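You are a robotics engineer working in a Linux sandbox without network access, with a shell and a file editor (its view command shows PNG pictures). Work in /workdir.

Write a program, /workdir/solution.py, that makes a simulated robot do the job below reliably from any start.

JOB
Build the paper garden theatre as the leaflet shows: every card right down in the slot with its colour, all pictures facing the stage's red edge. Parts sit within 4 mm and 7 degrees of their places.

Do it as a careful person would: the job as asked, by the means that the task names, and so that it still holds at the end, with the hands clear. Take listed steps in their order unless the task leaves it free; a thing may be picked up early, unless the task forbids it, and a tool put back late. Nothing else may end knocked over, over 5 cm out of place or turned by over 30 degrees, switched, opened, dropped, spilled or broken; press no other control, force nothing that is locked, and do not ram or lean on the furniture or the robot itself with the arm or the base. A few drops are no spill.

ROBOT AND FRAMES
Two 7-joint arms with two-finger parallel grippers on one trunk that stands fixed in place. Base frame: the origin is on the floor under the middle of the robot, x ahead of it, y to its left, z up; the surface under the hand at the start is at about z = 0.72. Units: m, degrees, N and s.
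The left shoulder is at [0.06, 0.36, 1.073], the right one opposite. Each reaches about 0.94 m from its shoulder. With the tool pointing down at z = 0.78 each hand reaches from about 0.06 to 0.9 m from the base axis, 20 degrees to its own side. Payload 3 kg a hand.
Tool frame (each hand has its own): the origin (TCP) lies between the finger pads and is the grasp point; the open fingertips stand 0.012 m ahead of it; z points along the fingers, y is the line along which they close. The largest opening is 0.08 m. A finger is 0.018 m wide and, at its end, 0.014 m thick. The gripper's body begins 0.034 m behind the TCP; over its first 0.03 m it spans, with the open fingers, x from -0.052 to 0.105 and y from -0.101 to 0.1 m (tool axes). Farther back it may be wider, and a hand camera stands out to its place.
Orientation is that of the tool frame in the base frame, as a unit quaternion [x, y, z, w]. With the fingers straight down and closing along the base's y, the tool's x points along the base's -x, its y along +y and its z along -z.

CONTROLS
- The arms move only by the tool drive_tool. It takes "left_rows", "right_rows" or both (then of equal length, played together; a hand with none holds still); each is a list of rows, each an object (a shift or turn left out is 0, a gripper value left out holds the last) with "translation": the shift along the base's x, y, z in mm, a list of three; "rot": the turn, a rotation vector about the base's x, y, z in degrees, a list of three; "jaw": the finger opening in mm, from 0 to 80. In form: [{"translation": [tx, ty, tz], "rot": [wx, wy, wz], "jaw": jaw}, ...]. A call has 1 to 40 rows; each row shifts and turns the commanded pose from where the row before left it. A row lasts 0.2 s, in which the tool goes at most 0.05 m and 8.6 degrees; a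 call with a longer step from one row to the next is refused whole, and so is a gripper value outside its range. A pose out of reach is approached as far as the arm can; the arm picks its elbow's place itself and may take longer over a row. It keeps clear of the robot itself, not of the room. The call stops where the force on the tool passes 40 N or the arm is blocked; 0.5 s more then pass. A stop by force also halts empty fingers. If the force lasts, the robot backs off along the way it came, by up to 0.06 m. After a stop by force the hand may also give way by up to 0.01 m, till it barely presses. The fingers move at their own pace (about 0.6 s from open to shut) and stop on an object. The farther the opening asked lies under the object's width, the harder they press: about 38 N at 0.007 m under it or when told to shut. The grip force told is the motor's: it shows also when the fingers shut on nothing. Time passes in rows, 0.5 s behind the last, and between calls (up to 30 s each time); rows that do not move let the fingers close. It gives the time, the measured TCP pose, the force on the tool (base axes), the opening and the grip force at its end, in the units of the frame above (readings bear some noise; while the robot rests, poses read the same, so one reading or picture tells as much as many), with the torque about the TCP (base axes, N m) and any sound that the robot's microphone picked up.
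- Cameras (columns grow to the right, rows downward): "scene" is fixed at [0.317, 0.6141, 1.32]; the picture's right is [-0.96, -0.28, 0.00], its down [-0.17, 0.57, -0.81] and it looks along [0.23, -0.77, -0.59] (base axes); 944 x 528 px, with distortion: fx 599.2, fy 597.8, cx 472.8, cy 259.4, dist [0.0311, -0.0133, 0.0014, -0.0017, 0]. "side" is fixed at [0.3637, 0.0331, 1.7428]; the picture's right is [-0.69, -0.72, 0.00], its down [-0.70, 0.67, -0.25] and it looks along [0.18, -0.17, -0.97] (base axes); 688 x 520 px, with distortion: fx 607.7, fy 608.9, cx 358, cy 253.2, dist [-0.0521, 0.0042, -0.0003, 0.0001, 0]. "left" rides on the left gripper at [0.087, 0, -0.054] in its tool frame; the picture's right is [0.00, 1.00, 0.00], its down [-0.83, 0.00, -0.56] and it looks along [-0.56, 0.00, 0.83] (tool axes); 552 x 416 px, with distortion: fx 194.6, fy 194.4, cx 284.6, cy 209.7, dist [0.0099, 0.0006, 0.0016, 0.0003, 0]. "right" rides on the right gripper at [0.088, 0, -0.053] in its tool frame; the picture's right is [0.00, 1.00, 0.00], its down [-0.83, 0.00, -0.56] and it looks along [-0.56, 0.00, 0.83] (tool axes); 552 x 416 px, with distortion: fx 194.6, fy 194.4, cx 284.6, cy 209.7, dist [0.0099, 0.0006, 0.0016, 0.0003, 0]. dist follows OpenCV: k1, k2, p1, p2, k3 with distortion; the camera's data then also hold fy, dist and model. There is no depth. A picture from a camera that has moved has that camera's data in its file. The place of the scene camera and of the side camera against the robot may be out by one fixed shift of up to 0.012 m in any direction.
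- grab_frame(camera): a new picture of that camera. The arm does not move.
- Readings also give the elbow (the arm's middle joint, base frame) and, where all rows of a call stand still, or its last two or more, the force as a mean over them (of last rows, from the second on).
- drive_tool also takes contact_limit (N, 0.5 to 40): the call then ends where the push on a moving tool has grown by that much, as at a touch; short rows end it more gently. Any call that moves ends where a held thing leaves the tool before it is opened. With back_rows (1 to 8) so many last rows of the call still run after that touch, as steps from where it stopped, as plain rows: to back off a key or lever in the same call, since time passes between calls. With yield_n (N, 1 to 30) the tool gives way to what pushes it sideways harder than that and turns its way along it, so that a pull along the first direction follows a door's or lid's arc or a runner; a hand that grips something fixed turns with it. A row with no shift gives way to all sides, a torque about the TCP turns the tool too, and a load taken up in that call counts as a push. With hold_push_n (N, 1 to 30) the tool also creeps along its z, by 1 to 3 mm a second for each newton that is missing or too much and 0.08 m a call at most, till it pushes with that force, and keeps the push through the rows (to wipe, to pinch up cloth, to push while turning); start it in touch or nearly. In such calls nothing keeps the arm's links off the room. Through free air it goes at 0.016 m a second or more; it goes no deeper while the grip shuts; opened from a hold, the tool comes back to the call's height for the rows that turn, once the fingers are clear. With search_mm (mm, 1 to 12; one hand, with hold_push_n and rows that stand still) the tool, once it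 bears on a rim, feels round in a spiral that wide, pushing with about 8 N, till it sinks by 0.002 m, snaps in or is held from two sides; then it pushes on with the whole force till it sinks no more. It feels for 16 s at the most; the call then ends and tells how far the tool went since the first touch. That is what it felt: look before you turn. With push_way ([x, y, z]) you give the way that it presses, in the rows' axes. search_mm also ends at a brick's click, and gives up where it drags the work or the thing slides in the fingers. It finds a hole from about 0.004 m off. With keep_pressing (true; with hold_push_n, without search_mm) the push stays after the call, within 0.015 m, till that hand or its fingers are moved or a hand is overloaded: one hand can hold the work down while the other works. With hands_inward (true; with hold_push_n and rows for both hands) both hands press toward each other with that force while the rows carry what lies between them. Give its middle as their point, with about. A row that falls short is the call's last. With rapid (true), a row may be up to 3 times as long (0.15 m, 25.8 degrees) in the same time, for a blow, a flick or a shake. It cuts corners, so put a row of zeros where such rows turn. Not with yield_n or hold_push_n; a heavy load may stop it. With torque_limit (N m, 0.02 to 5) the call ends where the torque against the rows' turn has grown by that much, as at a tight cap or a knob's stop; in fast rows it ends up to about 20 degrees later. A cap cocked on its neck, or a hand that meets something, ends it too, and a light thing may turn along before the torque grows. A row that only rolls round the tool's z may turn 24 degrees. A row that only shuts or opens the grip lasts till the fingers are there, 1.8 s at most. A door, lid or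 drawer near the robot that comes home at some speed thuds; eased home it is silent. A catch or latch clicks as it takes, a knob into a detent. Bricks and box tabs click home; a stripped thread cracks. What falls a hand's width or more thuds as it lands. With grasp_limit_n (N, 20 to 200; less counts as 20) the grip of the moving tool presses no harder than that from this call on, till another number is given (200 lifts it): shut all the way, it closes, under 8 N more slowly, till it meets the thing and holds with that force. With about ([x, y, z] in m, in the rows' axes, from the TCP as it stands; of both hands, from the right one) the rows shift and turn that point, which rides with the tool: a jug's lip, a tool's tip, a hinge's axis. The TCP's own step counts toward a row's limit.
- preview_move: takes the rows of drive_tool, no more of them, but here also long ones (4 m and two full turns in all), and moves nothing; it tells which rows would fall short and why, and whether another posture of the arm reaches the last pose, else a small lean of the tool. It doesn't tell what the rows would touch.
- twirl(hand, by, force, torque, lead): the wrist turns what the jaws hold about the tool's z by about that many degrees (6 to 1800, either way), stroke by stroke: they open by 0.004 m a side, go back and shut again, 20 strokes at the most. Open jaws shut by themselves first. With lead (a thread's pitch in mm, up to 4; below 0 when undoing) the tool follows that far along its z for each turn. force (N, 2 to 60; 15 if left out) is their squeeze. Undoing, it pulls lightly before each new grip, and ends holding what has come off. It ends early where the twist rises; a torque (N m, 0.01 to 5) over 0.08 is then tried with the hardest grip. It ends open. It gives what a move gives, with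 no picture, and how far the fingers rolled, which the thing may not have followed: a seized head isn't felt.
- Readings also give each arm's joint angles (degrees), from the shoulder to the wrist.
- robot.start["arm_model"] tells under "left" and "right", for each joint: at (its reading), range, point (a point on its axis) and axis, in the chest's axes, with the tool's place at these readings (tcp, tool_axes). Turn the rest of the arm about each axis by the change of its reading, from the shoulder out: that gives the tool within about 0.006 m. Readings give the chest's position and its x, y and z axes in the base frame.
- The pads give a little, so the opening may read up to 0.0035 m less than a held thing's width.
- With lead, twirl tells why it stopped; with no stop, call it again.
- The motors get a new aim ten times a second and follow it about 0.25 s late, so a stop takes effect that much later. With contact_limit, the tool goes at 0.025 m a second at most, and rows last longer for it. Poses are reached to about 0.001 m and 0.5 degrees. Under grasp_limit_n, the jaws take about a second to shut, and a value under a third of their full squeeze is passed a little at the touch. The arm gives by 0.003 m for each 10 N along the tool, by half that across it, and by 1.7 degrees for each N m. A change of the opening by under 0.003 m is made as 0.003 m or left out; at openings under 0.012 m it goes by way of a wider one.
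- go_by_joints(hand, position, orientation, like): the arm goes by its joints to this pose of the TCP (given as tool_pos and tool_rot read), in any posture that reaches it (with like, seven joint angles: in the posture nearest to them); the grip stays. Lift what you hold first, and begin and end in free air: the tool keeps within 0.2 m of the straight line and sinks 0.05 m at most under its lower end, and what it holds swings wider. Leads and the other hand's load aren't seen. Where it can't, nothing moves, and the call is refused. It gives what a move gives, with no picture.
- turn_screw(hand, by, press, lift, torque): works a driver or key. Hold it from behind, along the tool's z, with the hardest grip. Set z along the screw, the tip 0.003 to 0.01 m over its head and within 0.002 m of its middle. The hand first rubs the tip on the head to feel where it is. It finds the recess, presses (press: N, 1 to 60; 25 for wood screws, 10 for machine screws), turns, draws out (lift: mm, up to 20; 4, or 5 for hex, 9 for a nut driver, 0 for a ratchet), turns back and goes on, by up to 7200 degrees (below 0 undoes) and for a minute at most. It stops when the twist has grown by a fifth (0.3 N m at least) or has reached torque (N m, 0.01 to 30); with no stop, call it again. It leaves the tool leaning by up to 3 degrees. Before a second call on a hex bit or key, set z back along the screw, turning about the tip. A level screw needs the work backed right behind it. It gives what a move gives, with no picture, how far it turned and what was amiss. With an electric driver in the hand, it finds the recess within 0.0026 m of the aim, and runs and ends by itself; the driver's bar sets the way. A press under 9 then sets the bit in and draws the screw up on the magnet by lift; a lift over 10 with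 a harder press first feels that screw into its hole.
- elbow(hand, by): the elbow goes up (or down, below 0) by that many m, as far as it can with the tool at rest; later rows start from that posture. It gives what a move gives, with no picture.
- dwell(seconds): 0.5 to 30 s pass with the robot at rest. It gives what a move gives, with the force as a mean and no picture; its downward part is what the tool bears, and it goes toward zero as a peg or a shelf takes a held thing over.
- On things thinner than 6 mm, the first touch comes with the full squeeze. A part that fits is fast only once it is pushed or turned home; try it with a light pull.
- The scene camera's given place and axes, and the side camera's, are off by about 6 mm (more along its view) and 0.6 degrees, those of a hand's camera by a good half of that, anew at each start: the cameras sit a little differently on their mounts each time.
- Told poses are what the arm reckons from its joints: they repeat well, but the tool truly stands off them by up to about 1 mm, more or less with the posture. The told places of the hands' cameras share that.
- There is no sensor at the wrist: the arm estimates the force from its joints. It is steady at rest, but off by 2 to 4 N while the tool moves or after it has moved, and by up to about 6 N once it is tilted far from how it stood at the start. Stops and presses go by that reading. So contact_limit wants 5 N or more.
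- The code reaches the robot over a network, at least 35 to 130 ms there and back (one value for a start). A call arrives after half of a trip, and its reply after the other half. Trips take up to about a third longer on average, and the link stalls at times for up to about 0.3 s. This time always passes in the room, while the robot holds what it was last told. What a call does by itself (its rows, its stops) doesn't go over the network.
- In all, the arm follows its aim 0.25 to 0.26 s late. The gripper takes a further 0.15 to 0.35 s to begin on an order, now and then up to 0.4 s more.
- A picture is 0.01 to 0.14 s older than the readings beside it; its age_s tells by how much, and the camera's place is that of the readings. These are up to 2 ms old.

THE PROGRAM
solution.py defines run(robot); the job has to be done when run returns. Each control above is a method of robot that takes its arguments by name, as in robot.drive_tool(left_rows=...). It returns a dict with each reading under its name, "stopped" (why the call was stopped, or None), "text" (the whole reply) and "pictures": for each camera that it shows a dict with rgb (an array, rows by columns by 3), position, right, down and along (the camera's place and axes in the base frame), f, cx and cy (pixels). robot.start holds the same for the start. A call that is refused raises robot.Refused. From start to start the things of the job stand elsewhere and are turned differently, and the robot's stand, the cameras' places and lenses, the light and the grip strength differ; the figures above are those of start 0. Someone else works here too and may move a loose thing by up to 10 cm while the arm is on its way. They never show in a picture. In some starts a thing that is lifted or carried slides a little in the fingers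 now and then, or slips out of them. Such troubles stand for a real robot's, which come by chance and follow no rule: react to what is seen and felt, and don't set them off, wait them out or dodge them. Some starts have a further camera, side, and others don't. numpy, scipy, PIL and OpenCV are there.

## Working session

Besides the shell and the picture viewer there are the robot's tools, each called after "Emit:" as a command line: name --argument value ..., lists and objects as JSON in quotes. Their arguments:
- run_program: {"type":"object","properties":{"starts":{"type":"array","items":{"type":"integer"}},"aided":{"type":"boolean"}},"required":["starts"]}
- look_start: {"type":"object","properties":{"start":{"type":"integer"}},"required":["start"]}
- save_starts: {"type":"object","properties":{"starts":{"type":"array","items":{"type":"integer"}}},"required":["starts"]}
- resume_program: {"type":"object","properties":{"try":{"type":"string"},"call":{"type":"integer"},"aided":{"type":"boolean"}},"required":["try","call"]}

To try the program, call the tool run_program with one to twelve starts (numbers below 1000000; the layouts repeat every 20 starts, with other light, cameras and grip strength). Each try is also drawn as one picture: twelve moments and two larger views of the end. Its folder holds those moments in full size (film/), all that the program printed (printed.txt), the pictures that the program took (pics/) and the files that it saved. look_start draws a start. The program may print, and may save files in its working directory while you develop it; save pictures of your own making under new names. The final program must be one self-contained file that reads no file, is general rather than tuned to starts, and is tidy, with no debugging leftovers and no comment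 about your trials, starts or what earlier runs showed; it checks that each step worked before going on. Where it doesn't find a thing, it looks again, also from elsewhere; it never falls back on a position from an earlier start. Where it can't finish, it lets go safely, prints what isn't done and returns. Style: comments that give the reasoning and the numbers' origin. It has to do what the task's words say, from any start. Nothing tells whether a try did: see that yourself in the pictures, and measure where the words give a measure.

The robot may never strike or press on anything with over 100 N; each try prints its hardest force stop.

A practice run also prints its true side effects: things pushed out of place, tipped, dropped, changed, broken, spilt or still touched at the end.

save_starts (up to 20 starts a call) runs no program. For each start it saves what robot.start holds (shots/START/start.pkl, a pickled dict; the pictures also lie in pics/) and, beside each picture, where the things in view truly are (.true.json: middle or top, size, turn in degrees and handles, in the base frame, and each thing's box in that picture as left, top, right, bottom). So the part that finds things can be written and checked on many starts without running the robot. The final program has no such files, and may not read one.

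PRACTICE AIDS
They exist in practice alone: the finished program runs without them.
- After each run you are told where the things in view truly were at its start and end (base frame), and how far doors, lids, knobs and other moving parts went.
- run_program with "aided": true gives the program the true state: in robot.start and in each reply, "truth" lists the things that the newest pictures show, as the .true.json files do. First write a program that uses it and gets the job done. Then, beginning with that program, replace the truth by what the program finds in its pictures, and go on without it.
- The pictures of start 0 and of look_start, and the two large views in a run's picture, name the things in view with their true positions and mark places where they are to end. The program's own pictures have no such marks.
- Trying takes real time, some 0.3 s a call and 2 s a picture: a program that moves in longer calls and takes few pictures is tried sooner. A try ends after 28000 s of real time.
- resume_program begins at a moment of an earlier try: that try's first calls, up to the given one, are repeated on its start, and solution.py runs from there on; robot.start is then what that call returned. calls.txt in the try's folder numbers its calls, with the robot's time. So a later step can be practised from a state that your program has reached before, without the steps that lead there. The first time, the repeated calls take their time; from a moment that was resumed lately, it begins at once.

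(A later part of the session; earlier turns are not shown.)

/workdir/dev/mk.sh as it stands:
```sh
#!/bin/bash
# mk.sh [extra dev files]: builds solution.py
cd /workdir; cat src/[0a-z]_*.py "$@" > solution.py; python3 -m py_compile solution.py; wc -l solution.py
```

```bash
cd /workdir && cat src/i_job.py; cat dev/wrap.py dev/drop.py dev/salt.py
```

```text
# ---------------------------------------------------------------------------
# The job
# ---------------------------------------------------------------------------

TRIES = 12   # setbacks that one part may have


class Builder(Crew):

    def __init__(self, robot):
        super().__init__(robot)
        self.grips = {}
        self.tasks = []      # parts with their slots; each waits for those after it
        self.wedged = set()  # parts that were in the way and couldn't be moved
        self.attempt = None  # the hand and its pose for the grip or the setting at hand

    def route(self, part, slot):
        """A route that leaves all else alone, or else one that has other cards moved first."""
        if part not in self.grips:
            self.grips[part] = face_grips(part.shape)
        grips = self.grips[part]
        if abs(part.pose[2, 2]) > 0.4 and not self.holder_of(part):
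            ground = Relief(self.room.ground(), part.pose[:3, 3])
            grips = Grips(*map(np.concatenate, zip(grips, edge_grips(part.shape, part.pose, ground))))
        busy = self.wedged | {task[0] for task in self.tasks}
        for loose in ([], [other for other in self.room.parts if other.pose is not None and other not in busy]):
            route = Route(self, part, slot, grips, loose)
            if route.holds:
                return route
        raise NoWay(f"there is no way to get the {part.name} from where it is into its slot")

    def clearing(self, route):
        """The task that takes one card out of a route's way: into an empty holder, which
        keeps to the leaflet's order, or failing that into its own slot."""
        room, part = self.room, route.blockers[-1]
        if room.is_home(part) and part.kind != "figure":
            # What rests on it comes off first.
            part = [other for other in [part] + room.of_kind("comb", "sign") if room.is_home(other)][-1]
        slots = [other.holder for other in room.of_kind(part.kind) if other.holder]
        slots.sort(key=lambda slot: distance_between(slot.pose, (part.holder or part.seat).pose))
        for slot in slots + [part.seat]:
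            there = Thing("card", part.shape, shift(z=[0, LIFT, 2 * LIFT]) @ room.pose_of(slot))
            if gaps([there], route.needed + [other for other in room.parts if other.pose is not None]).min() > 6:
                return part, slot
        self.wedged.add(route.blockers[-1])
        raise Trouble(f"there is no place for the {part.name} out of the way")

    def update(self, part, views):
        """Measure a part again; if it isn't where it was, it counts as lost."""
        part.last, part.pose = part.pose, self.measure(part, views, part.pose)
        if part.pose is None:
            raise Trouble(f"the {part.name} is not where it was")

    def update_held(self, hand, views):
        """Measure a part in one hand from the other's views. Held by its faces it can only
        have slid and turned in the pads' plane; held by its edges it may also have tilted."""
        part, spread = hand.part, (12, 0, 12, 0, 40, 0) if hand.width == CARD else (4, 1, 3, 20, 30, 8)
        hopes = hand.tool @ step(np.random.default_rng(2).normal(0, spread, (20000, 6))) @ inverse(hand.grip)
        views = self.screen(views, part)
        hopes = np.r_[part.pose[None], shortlist(part.shape, [hopes], views, 4, 6, 6)]
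        where = self.measure(part, views, climb(part.shape, hopes, views, 2.0, (3, 2, 1, 0))[0][0])
        if where is None:
            raise Trouble(f"the {part.name} doesn't show in the {hand.name} hand")
        part.pose, hand.grip = where, inverse(where) @ hand.tool

    def show(self, hand):
        """Hold a card up to the other hand, to see how it sits in the fingers."""
        self.park(hand.other)
        part, grip = hand.part, hand.grip
        # The other hand gets to where it could point at either face.
        lookers = [pose(np.r_[grip[:2, 3] / 2 + part.shape.middle[:2] / 2, 0], (face @ turn(z=spin))[:3, :3]) @ shift(z=-100)
                   for face in FACES for spin in range(0, 360, 90)]
        (where, _), looker = min(((self.meeting(part, hand, grip, looker), looker) for looker in lookers),
                                 key=lambda way: way[0][1] + 0.3 * way[1][2, 2])
        if where is not None:
            self.travel(hand, where @ grip)
        self.update_held(hand, self.look(hand.other, part, part.pose, part.pose @ looker))
        # Across the pads the fingers know better than the other arm's camera.
        hand.grip = grip @ step(six_of(inverse(grip) @ hand.grip) * (1, 0, 1, 0, 1, 0))
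        self.park(hand.other)

    def take(self, part, hold, views):
        """Grip a part where it rests, or where the other hand holds it, and get it clear."""
        hand, giver = hold.hand, hold.hand.other
        aim = lambda: part.pose @ tipped(hold.tip) @ hold.grip
        self.attempt = hand, aim()
        self.travel(hand, aim() @ shift(z=-STANDOFF))
        # One more view from right before the grip makes up for changes since the others.
        views = views + [hand.view()]
        if giver.part:
            self.update_held(giver, views)
        else:
            self.update(part, views)
        goal, by_edges = aim(), hold.width > CARD
        if angle_between(goal, hand.tool) > 10 or distance_between(goal @ shift(z=-STANDOFF), hand.tool) > 15:
            raise Trouble(f"the {part.name} is not quite where it was")
        hand.move(goal @ shift(z=-STANDOFF + 5), jaw=opening(hold.width, hold.tip, part.shape.high[1]), still=2)
        idle = hand.force
        try:
            touched = hand.feel(goal @ shift(z=-6))
            if not touched and by_edges:
                # Down to what it lies on, then back by as much as the arm gave at the touch.
                if hand.feel(goal @ shift(z=3), limit=5.0, pace=1.0):
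                    hand.move(hand.tool @ shift(z=-1.5), still=2)
            elif touched or hand.feel(goal):
                raise Trouble(f"the fingers met something on their way to the {part.name}")
            hand.shut(hold.width)
            if abs(hand.jaw - hold.width) > (6 if by_edges else 1.5):
                raise Trouble(f"the grip on the {part.name} is {hand.jaw:.1f} mm wide, not {hold.width:.1f}")
        except Trouble:
            self.let_go(hand, hold.width, goal @ shift(z=-STANDOFF))
            raise
        # The pads square the card up to them; what is left is its shift and turn between them.
        hand.grip = hold.grip @ step(six_of(inverse(goal) @ hand.tool) * (1, 0, 1, 0, 1, 0))
        hand.width = hold.width
        if giver.part:
            giver.part, hand.part = None, part
            self.let_go(giver, giver.width, giver.tool @ shift(z=-STANDOFF - 20))
            self.park(giver)
        else:
            hand.part = part
            self.lift(hand, idle)
            self.step_aside(hand)

    def lift(self, hand, idle):
        """Draw a part up. If it jams in its holder, the loose board comes along."""
        start = hand.tool
        hand.move(shift(z=LIFT + 2) @ start, pace=3.0)
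        # The joints' friction reads 2 to 4 N against the last move, so end going down, as
        # for the idle reading. One end of the board weighs 7 N.
        hand.move(shift(z=LIFT) @ start, still=2)
        if hand.force[2] > idle[2] - 5:
            return
        # Set the board down again. A touch on the way shows that the part was free after all.
        if self.sink(hand, start, (12, 0)) > 5:
            hand.move(shift(z=LIFT) @ start, pace=3.0)
            return
        name = hand.part.name
        self.let_go(hand, hand.width, start @ shift(z=-STANDOFF))
        raise Trouble(f"the {name} sticks")

    def step_aside(self, hand):
        """A fallen card may reach under another one or through its window, so that it has
        to be drawn out sideways before it goes up."""
        cards = [part for part in self.room.parts if part.pose is not None and part is not hand.part]
        reach, bearing = np.r_[[(0, 0)], grid([15, 35, 60], np.radians(np.arange(0, 360, 45)))].T
        goals = shift(reach * np.cos(bearing), reach * np.sin(bearing)) @ hand.tool

        def rubbing(which):
            paths = [np.r_[np.linspace(hand.tool, goal, 20), shift(z=np.arange(0, 120, 3)) @ goal] for goal in goals[which]]
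            return np.array([np.maximum(2 - self.air(hand, path, cards, 0), 0).sum() for path in paths])

        if rubbing([0])[0] > 2:
            best, _ = cheapest(reach / 20 + 2 * hand.usage(goals).max(1) ** 2, rubbing)
            self.glide(hand, next(glides(hand.tool, goals[best[0]])))

    def let_go(self, hand, width, away):
        hand.part = None
        hand.drive([{"jaw": min(max(opening(width), hand.jaw + 8), 80)}, {}])
        hand.move(away, pace=12.0)
        if hand.jaw > opening(CARD) + 3:
            hand.set_jaw(opening(CARD))

    def sink(self, hand, aim, heights):
        """Lower a part over its place, mending the sideways error at each height on the
        way. Tells how far above its place it ends."""
        for height in heights:
            if hand.feel(shift(z=height) @ aim):
                break
        return hand.tool[2, 3] - aim[2, 3]

    def rub_in(self, hand, aim, along, lowest):
        """Work a comb down onto wide cards that lean. Their tops may be 6 mm off, and the
        mouths of its notches catch 4.5 mm; once caught, they follow it back to the middle."""
        for side in (2.5, -2.5, 4, -4, 5.5, -5.5):
            # The arm gives 1.2 mm for 4 N, enough to drag a card along.
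            height = hand.tool[2, 3] - aim[2, 3]
            hand.move(shift(z=height - 1.2) @ pose(side * along) @ aim, pace=1.5)
            if self.sink(hand, pose(side * along) @ aim, (4.0,)) < 5.5:
                return self.sink(hand, aim, (3.5, lowest))
        return hand.tool[2, 3] - aim[2, 3]

    def seat(self, hand, slot, tip, searching):
        """Set the held part into a slot and let go of it."""
        part, entry = hand.part, slot.entry
        aim = lambda: self.room.pose_of(slot) @ tipped(tip) @ hand.grip
        self.attempt = hand, aim()
        self.travel(hand, shift(z=entry + SAG + 14) @ aim())
        if slot is part.seat:
            self.register([hand.view()])
        # A tipped card would jam when it leans by more than the slot's play; it drops
        # the rest of the way. A tab is in after 4 mm, a notch only in its second half.
        lowest = max(1.0, entry - 1 / np.tan(np.radians(abs(tip) + 0.1)))
        inside = max(entry - 4 if entry <= TAB else 5.0, lowest + 1)
        axes = self.room.pose_of(slot)[:3, :3]
        # The slots take a card from 1 mm off across and 2 mm off along.
        offsets = [(0, 0), (0, 1.2), (0, -1.2), (2.5, 0), (-2.5, 0), (2.5, 1.2), (-2.5, -1.2)]
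        for along, across in offsets if searching else offsets[:1]:
            goal = pose(axes @ (along, 0, across)) @ aim()
            height = self.sink(hand, goal, (entry + 9, entry + 5, entry + 2, entry - 3, lowest))
            if slot is part.seat and part.kind == "comb" and inside <= height < 14:
                height = self.rub_in(hand, goal, axes[:, 0], lowest)
            if height < inside:
                self.let_go(hand, CARD, shift(z=STANDOFF - 10) @ hand.tool)
                part.pose = self.room.pose_of(slot)
                return
            # If it has slid down in the fingers, it may stand at the slot's bottom after all.
            hand.move(shift(z=height + entry + 5) @ goal, pace=6.0)
            if height > entry + 3:
                break
        raise Trouble(f"the {part.name} doesn't go into its slot")

    def pick(self, part, slot):
        """Look at a resting part and take it. Returns the route; there is none if the part
        is in the slot already, and nothing is taken if others have to be moved first."""
        if part.pose is None:
            self.hunt(part)
        hand, route = None, self.route(part, slot)
        # What a look shows may call for another grip, or for the other hand and its own look.
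        for _ in range(2):
            first = route.holds[0]
            if first.hand is not hand and not route.blockers:
                hand = first.hand
                self.park(hand.other)
                views = self.look(hand, part, part.pose, part.pose @ first.grip)
                self.update(part, views)
                if self.room.sits_in(part, slot):
                    return None
                if distance_between(part.pose, part.last) > 2 or angle_between(part.pose, part.last) > 3:
                    route = self.route(part, slot)
        if not route.blockers:
            self.take(part, route.holds[0], views)
        return route

    def bring(self, part, slot):
        """Bring a part into a slot and see that it sits there, or return a task that has
        to come first."""
        hand = self.holder_of(part)
        again = hand is not None
        if again and hand.width == CARD:
            self.show(hand)
        route = self.route(part, slot) if again else self.pick(part, slot)
        if route and route.blockers:
            return self.clearing(route)
        if route:
            for hold in route.holds[1:]:
                giver = hold.hand.other
                self.park(hold.hand)
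                self.travel(giver, hold.meeting @ giver.grip)
                views = self.look(hold.hand, part, part.pose, part.pose @ hold.grip)
                self.update_held(giver, views)
                self.take(part, hold, views)
            hand = route.holds[-1].hand
            self.seat(hand, slot, route.tip, again or slot is not part.seat)
            self.update(part, self.look(hand, part, part.pose, hand.tool))
            if not self.room.sits_in(part, slot):
                off, _, turned = self.room.misplacement(part, slot)
                raise Trouble(f"the {part.name} is {off:.1f} mm and {turned:.1f} degrees off")
        # The combs will set a leaning card upright, and others keep their distance anyway.
        part.pose = self.room.pose_of(slot)
        return None

    def recover(self):
        """After a setback: open empty fingers, and see where the board is."""
        for hand in self.hands:
            if not hand.part and hand.jaw < opening(CARD) - 3:
                hand.move(shift(z=LIFT) @ hand.tool, pace=12.0)
                hand.set_jaw(opening(CARD))
        free = [hand for hand in self.hands if not hand.part]
        self.check_stage(min(free, key=lambda hand: distance_between(hand.tool, self.room.stage.pose)))

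    def build(self):
        """Work through the parts that aren't home, until all are or one has had its tries."""
        setbacks = dict.fromkeys(self.room.parts, 0)
        while True:
            self.tasks = self.tasks or [(part, part.seat) for part in self.room.parts if not self.room.is_home(part)][:1]
            if not self.tasks or setbacks[self.tasks[-1][0]] >= TRIES:
                return
            (part, slot), self.attempt = self.tasks[-1], None
            try:
                first = self.bring(part, slot)
                setbacks[part] += bool(first) / 2
                self.tasks = self.tasks + [first] if first else self.tasks[:-1]
            except Trouble as trouble:
                print(f"{trouble}; looking again")
                setbacks[part] += 2 if isinstance(trouble, NoWay) else 1
                if self.attempt and part.pose is not None:
                    self.attempt[0].failures += [self.attempt[1]] * (2 if isinstance(trouble, NoWay) else 1)
                if isinstance(trouble, NoWay) and len(self.tasks) > 1 and part.pose is not None \
                        and not self.holder_of(part):
                    self.wedged.add(self.tasks.pop()[0])
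                with contextlib.suppress(Trouble):
                    self.recover()

    def set_down(self, hand):
        """Put a part that can't be seated back where it was taken, or gently onto the
        board's free front."""
        part = hand.part
        tools = [part.last @ hand.grip]
        for y, tool in itertools.product((0, -50, 50), (self.room.pose_of(part.seat) @ hand.grip, hand.tool)):
            spot = place(self.room.stage.pose, (-150, y, -STAGE_HEIGHT))
            card = place(tool @ inverse(hand.grip), part.shape.skin)
            tools.append(pose(spot - np.r_[card[:, :2].mean(0), card[:, 2].min()]) @ tool)
        for tool in tools:
            above = shift(z=LIFT + SAG) @ tool
            if np.isfinite(hand.strain(above)) and self.air(hand, above[None])[0] > 3:
                self.travel(hand, above)
                self.sink(hand, tool, (15, 8, -2))
                self.let_go(hand, hand.width, hand.tool @ shift(z=-STANDOFF))
                return

    def finish(self):
        """Leave both hands empty and clear of the work."""
        for hand in sorted(self.hands, key=lambda hand: hand.part is not None):
            try:
                if hand.part:
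                    self.set_down(hand)
                self.park(hand)
            except Trouble as trouble:
                print(trouble)


def run(robot):
    builder = Builder(robot)
    try:
        builder.survey()
        builder.build()
    except Trouble as trouble:
        print(trouble)
    builder.finish()
    left = [part.name for part in builder.room.parts if not builder.room.is_home(part)]
    print("Not done: " + ", ".join(left) if left else "The theatre is built.")


# ===== development wrapper =====
import pickle, time, traceback
np.set_printoptions(precision=1, suppress=True, linewidth=220)
LOG = open('log.txt', 'w'); JLOG = open('joints.txt', 'w'); T0 = time.time(); G = {'n': 0, 'truth': [], 'clock': 0, 'calls': 0, 'pics': 0}
def P(*a): print(f"[{G['calls']} {G['clock']:.0f}s {time.time()-T0:.0f}r]", *a, file=LOG, flush=True)
_print = print
def print(*a, **k):
    if k: return _print(*a, **k)
    P('PRINT', *a); _print(*a)
class Spy:
    def __init__(s, r): s.r = r; s.start = r.start; s.Refused = r.Refused
    def __getattr__(s, n):
        def call(**k):
            if n == 'drive_tool': inject(s, k)
            r = getattr(s.r, n)(**k); G['calls'] += 1; G['clock'] = r.get('clock', G['clock'])
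            if r.get('truth'): G['truth'] = r['truth']
            if r.get('stopped') or r.get('sound'):
                h = 'left' if 'left_rows' in k else 'right'
                P('STOP', h, (r['stopped'] or '')[:95], r.get('sound'), np.array(r[h+'_tool_pos'])*1000, r[h+'_wrist_force'], r[h+'_grip_width'])
            if n in ('drive_tool', 'elbow'):
                for h in ('left', 'right'):
                    if h+'_rows' in k or k.get('hand') == h: _print(G['calls'], n[0], h[0], *np.round(1000*np.array(r[h+'_tool_pos'])), *r[h+'_tool_rot'], *r[h+'_joint angles'], *r[h+'_wrist_force'], file=JLOG, flush=True)
            G['last'] = r; G.setdefault('joints', {}).update({h: r[h+'_joint angles'] for h in ('left', 'right') if h+'_joint angles' in r})
            return r
        return call
def inject(spy, k): pass
def truth_of(part, near):
    key = part.name.split()[-1].replace('sign', 'pedi')
    T = [t for t in G['truth'] if key in t['name']]
    if not T: return ''
    t = min(T, key=lambda t: norm(1000*np.array(t['centre'])-near))
    return f"err {near-1000*np.array(t['centre'])} true yaw {t['yaw']} tilt {t['tilt']} z {t['foot_top_z']}"
def around(cls, name, after):
    f = getattr(cls, name)
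    def g(self, *a, **k):
        out = f(self, *a, **k); after(self, out, *a, **k); return out
    setattr(cls, name, g)
def dump(self, tag, views, **more):
    G['n'] += 1
    pickle.dump(dict(views=[v.dev for v in views], poses=[v.pose for v in views], stage=self.room.stage.pose,
        parts={p.name: p.pose for p in self.room.parts}, homes={p.name: p.holder and tuple(p.holder) for p in self.room.parts}, holders=[(np.r_[f.shape.low, f.shape.high], f.pose) for f in self.room.fittings[1:]], truth=G['truth'], **more), open(f"m{G['n']:03d}_{tag}.pkl", 'wb'))
    return G['n']
def a_view(self, v):
    p = dict(G['last']['pictures'][self.name]); G['pics'] += 1
    cv2.imwrite(f"p{G['pics']:03d}.png", p.pop('rgb')[..., ::-1])
    v.dev = dict(n=G['pics'], cam=p, hand=self.name, tool=self.tool, jaw=self.jaw, white=self.white, other=(self.other.tool, self.other.jaw))
around(Hand, 'view', a_view)
def a_measure(self, out, part, views, guess):
    w = guess if out is None else out
    e, c, vis = rate(part.shape, w[None], views); n = dump(self, 'measure', views, part=part.name, guess=guess, out=out)
    P('  measure', n, part.name, 'NONE' if out is None else six_of(inverse(guess) @ out), f'e{e[0]:.2f} c{c[0]:.2f} v{vis[0]:.2f}', [round(float(merit(part.shape, w[None], [v])[0]), 2) for v in views], truth_of(part, place(w, part.shape.middle)))
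around(Crew, 'measure', a_measure)
_register = Crew.register
def a_register(self, views, reach=36):
    s = self.room.stage; before = s.pose; ok = False
    try: _register(self, views, reach); ok = True
    finally:
        n = dump(self, 'register', views)
        P('  register', n, ok, np.round(six_of(s.pose), 2).tolist(), np.round(six_of(inverse(before) @ s.pose), 1).tolist(), f'e{rate(s.shape, s.pose[None], views)[0][0]:.2f}')
Crew.register = a_register
_spot = Room.spot_fallen
def a_spot(self, part, centre, views):
    poses, merits = _spot(self, part, centre, views)
    class Me: room = self
    n = dump(Me, 'spot', views, part=part.name, centre=centre, last=part.last, guess=poses[0])
    P('  spot', n, part.name, np.round(merits[:5], 2).tolist(), truth_of(part, place(poses[0], part.shape.middle)))
    return poses, merits
Room.spot_fallen = a_spot
around(Crew, 'find_stage', lambda self, out: P('stage', six_of(self.room.stage.pose)))
around(Crew, 'calibrate', lambda self, out, hand, views: P('calib', dump(self, 'calib', views), hand.name, len(views), np.round(six_of(inverse(views[0].told_mount) @ hand.mount), 2).tolist(), np.round(six_of(self.room.stage.pose), 2).tolist(), np.round(hand.white, 2).tolist()))
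around(Crew, 'find_standing', lambda self, out, group, views: P('standing', dump(self, 'standing', views), len(views), [(p.name[:5], None if p.pose is None else (inverse(self.room.stage.pose) @ p.pose)[:2, 3].round().tolist()) for p in group]))
_route = Builder.route
def a_route(self, part, slot):
    t = time.process_time(); hand = self.holder_of(part)
    n = dump(self, 'route', [], part=part.name, slot=tuple(slot), held=hand and (hand.name, hand.grip, hand.width), tools=[h.tool for h in self.hands])
    try: r = _route(self, part, slot)
    except Trouble: P('noroute', n, part.name); raise
    P('route', part.name, ' > '.join(f"{h.hand.name}({h.grip[0,3]:.0f},{h.grip[1,3]:.0f}) z{h.grip[:3,2]} w{h.width:.0f} t{h.tip:.0f}" for h in r.holds), f'T{r.tip:.0f}', n, 'blockers', [b.name for b in r.blockers], f'{time.process_time()-t:.0f}cpu')
    return r
Builder.route = a_route
around(Builder, 'take', lambda self, out, part, hold, views: P('  took', part.name, f'jaw {hold.hand.jaw:.1f}', six_of(inverse(hold.grip) @ hold.hand.grip), G['last'][hold.hand.name+'_joint angles'], truth_of(part, place(part.pose, part.shape.middle))))
_lift = Builder.lift
def a_lift(self, hand, idle):
    try: _lift(self, hand, idle)
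    finally: P('  lift', idle, hand.force)
Builder.lift = a_lift
around(Builder, 'sink', lambda self, out, hand, aim, heights: P('  sink', f'{out:.1f}', (hand.tool-aim)[:2, 3], G['last'][hand.name+'_wrist_force'], truth_of(hand.part, place(hand.part.pose, hand.part.shape.middle))))
around(Builder, 'bring', lambda self, out, part, slot: P('CLEAR' if out else 'HOME' if slot is part.seat else 'PARKED', part.name, out and out[0].name))
_order = Hand.order
def a_order(self, control, **k):
    before = self.elbow
    out = _order(self, control, **k)
    if 'by' in k: P('  elbow', self.name, before, self.elbow, G['last'][self.name+'_joint angles'])
    return out
Hand.order = a_order
around(Crew, 'unwind', lambda self, out, hand: P('UNWIND', hand.name, out, hand.joints))
_travel = Crew.travel
def a_travel(self, hand, goal):
    start = hand.tool
    try: _travel(self, hand, goal)
    except Trouble as t:
        if 'slipped' not in str(t):
            P('  TRAVEL', t, six_of(start), six_of(goal), six_of(hand.tool), G['joints'].get(hand.name), hand.force, (G['last'].get('text') or '')[:300].replace('\n', ' '))
            dump(self, 'travel', [], hand=hand.name, start=start, goal=goal, tools=[h.tool for h in self.hands], jaws=[h.jaw for h in self.hands], held=hand.part and hand.part.name, grip=hand.grip, lasts={p.name: p.last for p in self.room.parts})
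        raise
Crew.travel = a_travel
_run = run
def run(robot):
    try: _run(Spy(robot))
    except Exception:
        P(traceback.format_exc()); _print(traceback.format_exc()[-600:])
    import resource; P('END', resource.getrusage(0).ru_maxrss // 1024, 'MB', round(time.process_time()), 'cpu')

# ===== injected drops (development only) =====
def inject(spy, k):
    B = G.get('B')
    if not B: return
    if 'dice' not in G: G['dice'] = np.random.default_rng(int(spy.start['pictures']['scene']['rgb'][::7, ::7].sum()) + SALT); G['plan'] = {}
    dice = G['dice']
    for h in B.hands:
        rows = k.get(h.name + '_rows')
        if not rows or not h.part or h.width > CARD or 'contact_limit' in k: continue
        run = np.cumsum([norm(np.array(r.get('translation', [0, 0, 0]))) for r in rows])
        if h.part.name not in G['plan']: G['plan'][h.part.name] = dice.uniform(30, 300) if dice.random() < DROP_P[h.part.kind] else 1e9
        left = G['plan'][h.part.name]; G['plan'][h.part.name] -= run[-1]
        if left < run[-1]:
            i = max(int(np.searchsorted(run, left)) - 2, 0); G['plan'][h.part.name] = 1e9
            spy.r.drive_tool(**{h.name + '_rows': rows[:i] + [dict(rows[i], jaw=9)] + rows[i + 1:i + 4]}); G['calls'] += 1
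            k[h.name + '_rows'] = [{'jaw': 0}]; P('INJECT', h.part.name)
_init = Builder.__init__
def a_init(self, robot): _init(self, robot); G['B'] = self
Builder.__init__ = a_init
def dev_build(self):
    """Go on with the other parts where one has had its tries."""
    global TRIES
    TRIES = 7
    skip = set(); home = self.room.is_home
    while True:
        self.room.is_home = lambda part: part in skip or home(part)
        _build(self)
        self.room.is_home = home
        if not self.tasks: return
        part = self.tasks[0][0]; skip.add(part); P('GIVEUP', part.name)
        for hand in self.hands:
            if hand.part:
                with contextlib.suppress(Trouble): self.set_down(hand)
                if hand.part: return
        for p, _ in self.tasks: p.last = None
        self.tasks = []
_build = Builder.build
Builder.build = dev_build
SALT = 1; DROP_P = dict(figure=0.2, wide=0.4, comb=0.4, sign=0.5)
```

```bash
cd /workdir && cat dev/t20.py; echo ------; cat dev/t11.py; echo ------; cat dev/h.py; echo -----; cat dev/dig.py; ls runs; ls runs/024 runs/024/* | head -50
```

```text
exec(open('dev/h.py').read())
cases=pickle.load(open('dev/cases2.pkl','rb'))
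def desc(r): return '>'.join(f"{h.hand.name[0]}({h.grip[0,3]:.0f},{h.grip[1,3]:.0f},w{h.width:.0f})"+(f't{h.tip:.0f}' if h.tip else '') for h in r.holds)+(f'T{r.tip:.0f}' if r.tip else '')+str([b.name for b in r.blockers])
for k,((run,s,n),w) in enumerate(cases.items()):
    if k%2!=int(sys.argv[1]): continue
    B,views,part,D=load(run,s,n); part.pose=w; t=time.time(); B.tasks=[(part,part.seat)]
    own=inverse(B.room.stage.pose)@w
    try:
        r=B.route(part,part.seat); o=desc(r)+' z'+str((w@r.holds[0].grip)[:3,2])
        if r.blockers:
            p,sl=B.clearing(r); o+=f' clear {p.name} to {sl.pose[:3,3]}'
    except Trouble as e: o='NONE '+str(e)[:30]
    print(run,s,n,part.name,place(own,part.shape.middle).round(),'n',own[:3,2],o,f't{time.time()-t:.0f}',flush=True)
------
exec(open('dev/h.py').read())
class R: start=pickle.load(open('shots/0/start.pkl','rb'))
B=Builder(R); parts=B.room.parts
for s in map(int,sys.argv[1:]):
    S=true_stage(s); B.room.__init__(); B.room.parts=parts
    for p in parts: p.pose=None
    B.room.set_stage(S)
    for p in parts: p.pose=home(p.name,S); B.room.add_holder(p)
    o=''; t=time.time()
    for p in parts:
        try:
            r=B.route(p,p.seat)
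            o+=p.name[:4]+':'+'>'.join(f"{h.hand.name[0]}({h.grip[0,3]:.0f},{h.grip[1,3]:.0f},{np.degrees(np.arctan2(h.grip[0,2],-h.grip[1,2])):.0f}{'+' if h.grip[2,1]>0 else '-'})"+(f't{h.tip:.0f}' if h.tip else '') for h in r.holds)+(f'T{r.tip:.0f}' if r.tip else '')+('B%d'%len(r.blockers) if r.blockers else '')+' '
        except Trouble as e: o+=p.name+':NONE '
        p.pose=B.room.pose_of(p.seat)
    print(s,OFF[s],round(time.time()-t),o,flush=True)
------
import sys,pickle,time,os,glob
for f in sorted(glob.glob('/workdir/src/[a-z]_*.py')): exec(compile(open(f).read(),f,'exec'))
np.set_printoptions(precision=2,suppress=True,linewidth=200)
def save(name,rgb): cv2.imwrite(f'/workdir/v/{name}.png',np.clip(rgb,0,255).astype(np.uint8)[...,::-1])
def L(run,s,n): return pickle.load(open(f'/workdir/runs/{run:03d}_start{s}/{n}.pkl','rb'))
OFF={0:(0,0),1:(150,100),13:(150,100),2:(100,-100),3:(150,-50),4:(50,50),10:(50,50),5:(50,0),19:(50,0),6:(50,-50),7:(-50,0),8:(-50,-50),16:(-50,-50),9:(50,-100),11:(0,100),12:(0,100),14:(-50,100),15:(0,-100),17:(0,50),18:(150,50)}
def true_stage(s): o=OFF[s%20]; return shift(610+o[0],-120+o[1],743)
HOME={'bird':(-70,-208),'tree':(5,-140),'butterfly':(-70,-276),'lupin':(-145,-344),'tulip':(-145,-208),'daisy':(-145,-276),'watering can':(-70,-344),'toadstool':(-70,-140),'rose':(-145,-140),'gate':(5,-208),'backdrop':(82,200),'green arch':(-92,200),'yellow arch':(24,200),'purple arch':(-150,200),'pink arch':(-34,200),'right comb':(-30,315),'left comb':(-30,360),'sign':(75,-290)}
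def home(n,S): return S@shift(*HOME[n],-17)@(turn(z=90) if 'comb' in n else np.eye(4))@UPRIGHT
def V(run,s,n,h,M=None,things=()):
    p=L(run,s,n); hp=p[h+'_hand']; T=pose(1000*np.array(hp[0]),Rotation.from_quat(hp[1]).as_matrix())
    v=View(p,T); v.jaw=hp[2]*1000
    if M is not None: v.pose=v.anchor@M[0]; v.white=M[1]
    return v.cover(gripper(T,v.jaw)[:-1]+list(things))
_VI=View.__init__
def _vi(s,picture,tool):
    _VI(s,picture,tool); s.picture=picture
View.__init__=_vi
def _rgb(s):
    p=s.picture; f,cx,cy=p['f'],p['cx'],p['cy']
    maps=cv2.initUndistortRectifyMap(np.array([[f,0,cx],[0,p.get('fy',f),cy],[0,0,1]]),np.array(p['dist'],float),None,np.array([[2*f,0,2*cx],[0,2*f,2*cy],[0,0,1]]),s.size.tolist(),cv2.CV_32FC1)
    return cv2.remap(np.ascontiguousarray(p['rgb']),*maps,cv2.INTER_CUBIC)
View.rgb=property(_rgb)
def overlay(v,things,col=(0,255,255),gain=1.0,im=None):
    if im is None: im=np.clip(v.rgb*gain,0,255).astype(np.uint8)
    for t in things:
        for r in t.shape.rings:
            c=place(inverse(v.pose)@t.pose,np.c_[r,np.full(len(r),t.shape.faces[1])])
            if c[:,2].min()>10: cv2.polylines(im,[np.int32(8*(c[:,:2]/c[:,2:]*v.f+v.centre))],True,col,1,cv2.LINE_AA,shift=3)
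    return im

import glob as _g
def load(run,s,n):
    """A Builder and the views of dump n."""
    d=f'/workdir/runs/{run:03d}_start{s}/'; D=pickle.load(open(_g.glob(d+f'm{n:03d}_*.pkl')[0],'rb'))
    class R: start=pickle.load(open('/workdir/shots/0/start.pkl','rb'))
    B=Builder(R); B.room.set_stage(D['stage'])
    for p in B.room.parts: p.pose=D['parts'][p.name]
    for half,w in D['holders']: B.room.fittings.append(Thing('holder',(Block(-half,half,0,HOLDER,-8,8) if np.ndim(half)==0 else Block(half[0],half[2],half[1],half[3],-8,8)),where=w))
    for p in B.room.parts: p.holder=Slot(*D['homes'][p.name]) if D.get('homes',{}).get(p.name) else Slot(inverse(D['stage'])@home(p.name,D['stage']),HOLDER)
    views=[]
    for q,w in zip(D['views'],D['poses']):
        v=View(dict(q['cam'],rgb=cv2.imread(d+f"p{q['n']:03d}.png")[...,::-1]),q['tool']); v.pose=w; v.white=q['white']; v.fixed=gripper(q['tool'],q['jaw'])[:-1]+gripper(*q['other']); v.n=q['n']; views.append(v)
    part=next((p for p in B.room.parts if p.name==D.get('part')),None)
    return B,views,part,D
def crops(views,things,centre,half=200,gain=1.3):
    out=[]
    for v in views:
        c=place(inverse(v.pose),centre); px=np.int32(np.clip(c[:2]/c[2]*v.f+v.centre,half,v.size-half))
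        out.append(overlay(v,things,gain=gain)[px[1]-half:px[1]+half,px[0]-half:px[0]+half])
    return np.hstack(out)
-----
import re,sys,glob
run=int(sys.argv[1])
for d in ([f'/workdir/runs/{run:03d}_start{s}' for s in sys.argv[2:]] or sorted(glob.glob(f'/workdir/runs/{run:03d}_*'))):
    print('==',d[-10:]); cur=[]; bad=False
    for l in open(d+'/log.txt'):
        m=re.match(r'\[(\d+) \d+s \d+r\]\s+(.*)',l)
        if not m: print(l.rstrip()[:150]); continue
        c,t=m[1],m[2]
        if t.startswith('route'):
            hs=re.findall(r'(left|right)\(.*?w(\d+)',t); cur.append('R'+'>'.join(h[0]+w for h,w in hs))
        elif t.startswith('measure'):
            q=re.match(r'measure (\d+) .*?(NONE|\]) e.*err \[(.*?)\].*tilt (\d+)',t)
            if q:
                e=max(abs(float(x)) for x in q[3].split())
                if q[2]=='NONE' or e>2.5: cur.append(f"m{q[1]}{'N' if q[2]=='NONE' else ''}:{e:.0f}")
                elif q[4]!='0' and not any(x==f't{q[4]}' for x in cur): cur.append(f't{q[4]}')
        elif t.startswith(('TROUBLE','PRINT')):
            t=re.sub(r'TROUBLE |PRINT |the | from where.*|; looking again| on their way.*','',t); cur.append(f'@{c}<{t}>'); bad=True
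        elif t.startswith('INJECT'): cur.append('INJ')
        elif t.startswith('UNWIND'): cur.append(f'@{c}UNW'+t.split()[2][0]); bad=True
        elif t.startswith('took'): cur.append('took')
        elif t.startswith('sink'): cur.append('s'+t.split()[1].split('.')[0])
        elif t.startswith('STOP') and 'changed by' not in t: cur.append(f'@{c}STOP:'+('block' if 'blocked' in t else 'slip' if 'left the' in t else 'force' if 'passed' in t else t[30:70])); bad=True
        elif t.startswith('register') and 'False' in t: cur.append('noreg')
        elif t.startswith(('HOME','GIVEUP','CLEAR','PARKED')):
            if bad or len(cur)>5: print(' ',t,':',re.sub(r'<[a-z ]+ slipped out of \w+ hand>','<slip>',' '.join(cur))[:420])
            cur=[]; bad=False
        elif t.startswith('END'): print(' ',t,' '.join(cur)[:200])
002_start14
003_start0
004_start0
005_start0
005_start10
005_start11
005_start12
005_start14
005_start16
005_start17
005_start19
005_start4
005_start5
005_start7
005_start8
006_start0
006_start17
007_start29
007_start3
007_start41
007_start54
007_start8
008_start12
009_start0
009_start1
010_start0
010_start1
011_start1
012_start1
013_start1
014_start1
014_start14
014_start17
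014_start2
014_start8
014_start9
015_start14
017_start1
017_start14
017_start2
017_start3
017_start8
017_start9
018_start100
018_start101
018_start103
018_start106
018_start114
018_start118
019_start100
019_start101
019_start103
019_start107
019_start109
019_start118
020_start107
021_start107
022_start107
023_start107
023_start108
023_start112
023_start113
023_start116
023_start118
024_start120
024_start125
024_start129
024_start131ls: cannot access 'runs/024': No such file or directory
ls: cannot access 'runs/024/*': No such file or directory
```

```bash
cd /workdir && export OMP_NUM_THREADS=1; (timeout 550 python3 dev/t20.py 0 > /tmp/t20_0.txt 2>&1 &) ; timeout 550 python3 dev/t20.py 1 > /tmp/t20_1.txt 2>&1; sleep 5; cat /tmp/t20_0.txt /tmp/t20_1.txt | cut -c1-200
```

```text
17 1 35 watering can [ -68. -345.    4.] n [-1.   -0.   -0.01] r(0,34,w3)[] z[ 0.01  0.   -1.  ] t0
17 14 14 bird [ -68. -208.    9.] n [-1.   -0.   -0.01] r(0,43,w3)[] z[ 0.01 -0.   -1.  ] t0
17 2 37 watering can [ -71. -240.    0.] n [-1.    0.   -0.01] r(9,40,w3)[] z[ 0.   -0.56 -0.83] t2
17 3 40 toadstool [ -70. -138.    6.] n [-1.    0.01 -0.01] r(0,40,w3)[] z[ 0.01 -0.01 -1.  ] t0
17 3 88 left comb [-27. 332.  -8.] n [0.01 0.49 0.87] l(-26,15,w28)>r(58,22,w3)[] z[ 0.  0. -1.] t7
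17 8 19 butterfly [ -59. -243.   14.] n [-1.  0.  0.] r(0,49,w3)[] z[-0.  0. -1.] t1
17 9 29 tulip [ -90. -178.  -16.] n [ 0.   -0.04  1.  ] r(-0,32,w27)>l(0,4,w3)>r(-3,55,w3)[] z[ 0.  0. -1.] t8
18 100 43 rose [-46. -84.  10.] n [-1.   -0.01  0.  ] r(-3,13,w3)>l(0,52,w3)[] z[-0.    0.22 -0.98] t8
18 118 13 bird [ -70. -228.    1.] n [-1.    0.03  0.01] r(-11,34,w3)>l(0,4,w3)>r(0,43,w3)['butterfly'] z[-0.01  0.05 -1.  ] clear butterfly to [ 15. -26. -13.] t6
24 125 152 daisy [-140. -180.  -11.] n [-0.01 -0.4  -0.91] r(-1,32,w61)>l(-3,22,w3)>r(0,55,w3)[] z[-0.06  0.34 -0.94] t10
24 129 143 right comb [-29. 297. -10.] n [ 0.   -0.46  0.89] l(26,14,w28)>r(-45,25,w3)[] z[ 0. -0. -1.] t8
24 120 116 purple arch [-86. 184.   2.] n [-0.32  0.02  0.95] l(62,54,w20)>r(-23,109,w3)[] z[ 0.  0. -1.] t8
17 1 52 gate [ -24. -114.   -0.] n [-1.   -0.   -0.01] r(-12,31,w3)>l(0,4,w3)>r(0,37,w3)[] z[ 0.01  0.   -1.  ] t12
17 2 11 bird [  -2. -122.    1.] n [-1.    0.01 -0.05] r(-5,40,w3)>l(3,7,w3)>r(0,43,w3)['tree'] z[ 0.05  0.09 -0.99] clear tree to [ -70. -208.  -17.] t12
17 3 31 daisy [ -66. -107.   12.] n [-1.    0.01  0.02] r(-6,52,w3)[] z[-0.02  0.18 -0.98] t0
17 3 56 gate [  -7. -159.    6.] n [-1.    0.   -0.01] r(7,37,w3)[] z[ 0.01  0.01 -1.  ] t0
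17 8 11 bird [ -47. -170.   10.] n [-1. -0.  0.] r(3,43,w3)[] z[-0.  0. -1.] t0
17 8 32 tulip [ -78. -179.  -15.] n [-0.   -0.02 -1.  ] r(0,2,w16)>l(0,52,w3)['rose'] z[ 0.  0. -1.] clear rose to [   5. -140.  -17.] t19
17 9 82 pink arch [-14. 183.   5.] n [ 0.03 -0.14 -0.99] l(0,11,w20)>r(46,100,w3)[] z[ 0.  0. -1.] t6
18 103 53 backdrop [-105.   -9.   18.] n [-0.6  -0.04  0.8 ] NONE there is no way to get the bac t5
24 131 34 butterfly [ -60. -228.   -8.] n [-0.6   0.3  -0.74] NONE there is no way to get the but t12
24 125 155 daisy [-139. -180.  -16.] n [-0.  0. -1.] r(1,11,w20)>l(0,58,w3)['rose'] z[-0.  0. -1.] clear rose to [   5.31 -140.31  -17.  ] t29
24 129 146 right comb [-27. 288. -18.] n [-0. -0.  1.] l(-17,16,w32)>r(45,31,w3)[] z[ 0.  0. -1.] t14
24 125 137 tulip [ -78. -131.   12.] n [-0.91  0.18  0.37] r(-3,55,w3)['toadstool'] z[-0.37  0.02 -0.93] clear toadstool to [-144.74 -207.2   -17.  ] t12
```

```bash
cd /workdir && dev/mk.sh dev/wrap.py && df -h /workdir | tail -1 && du -sh runs
```

```text
2219 solution.py
/dev/vda        252G  6.5G   75G   8% /
4.9G	runs
```

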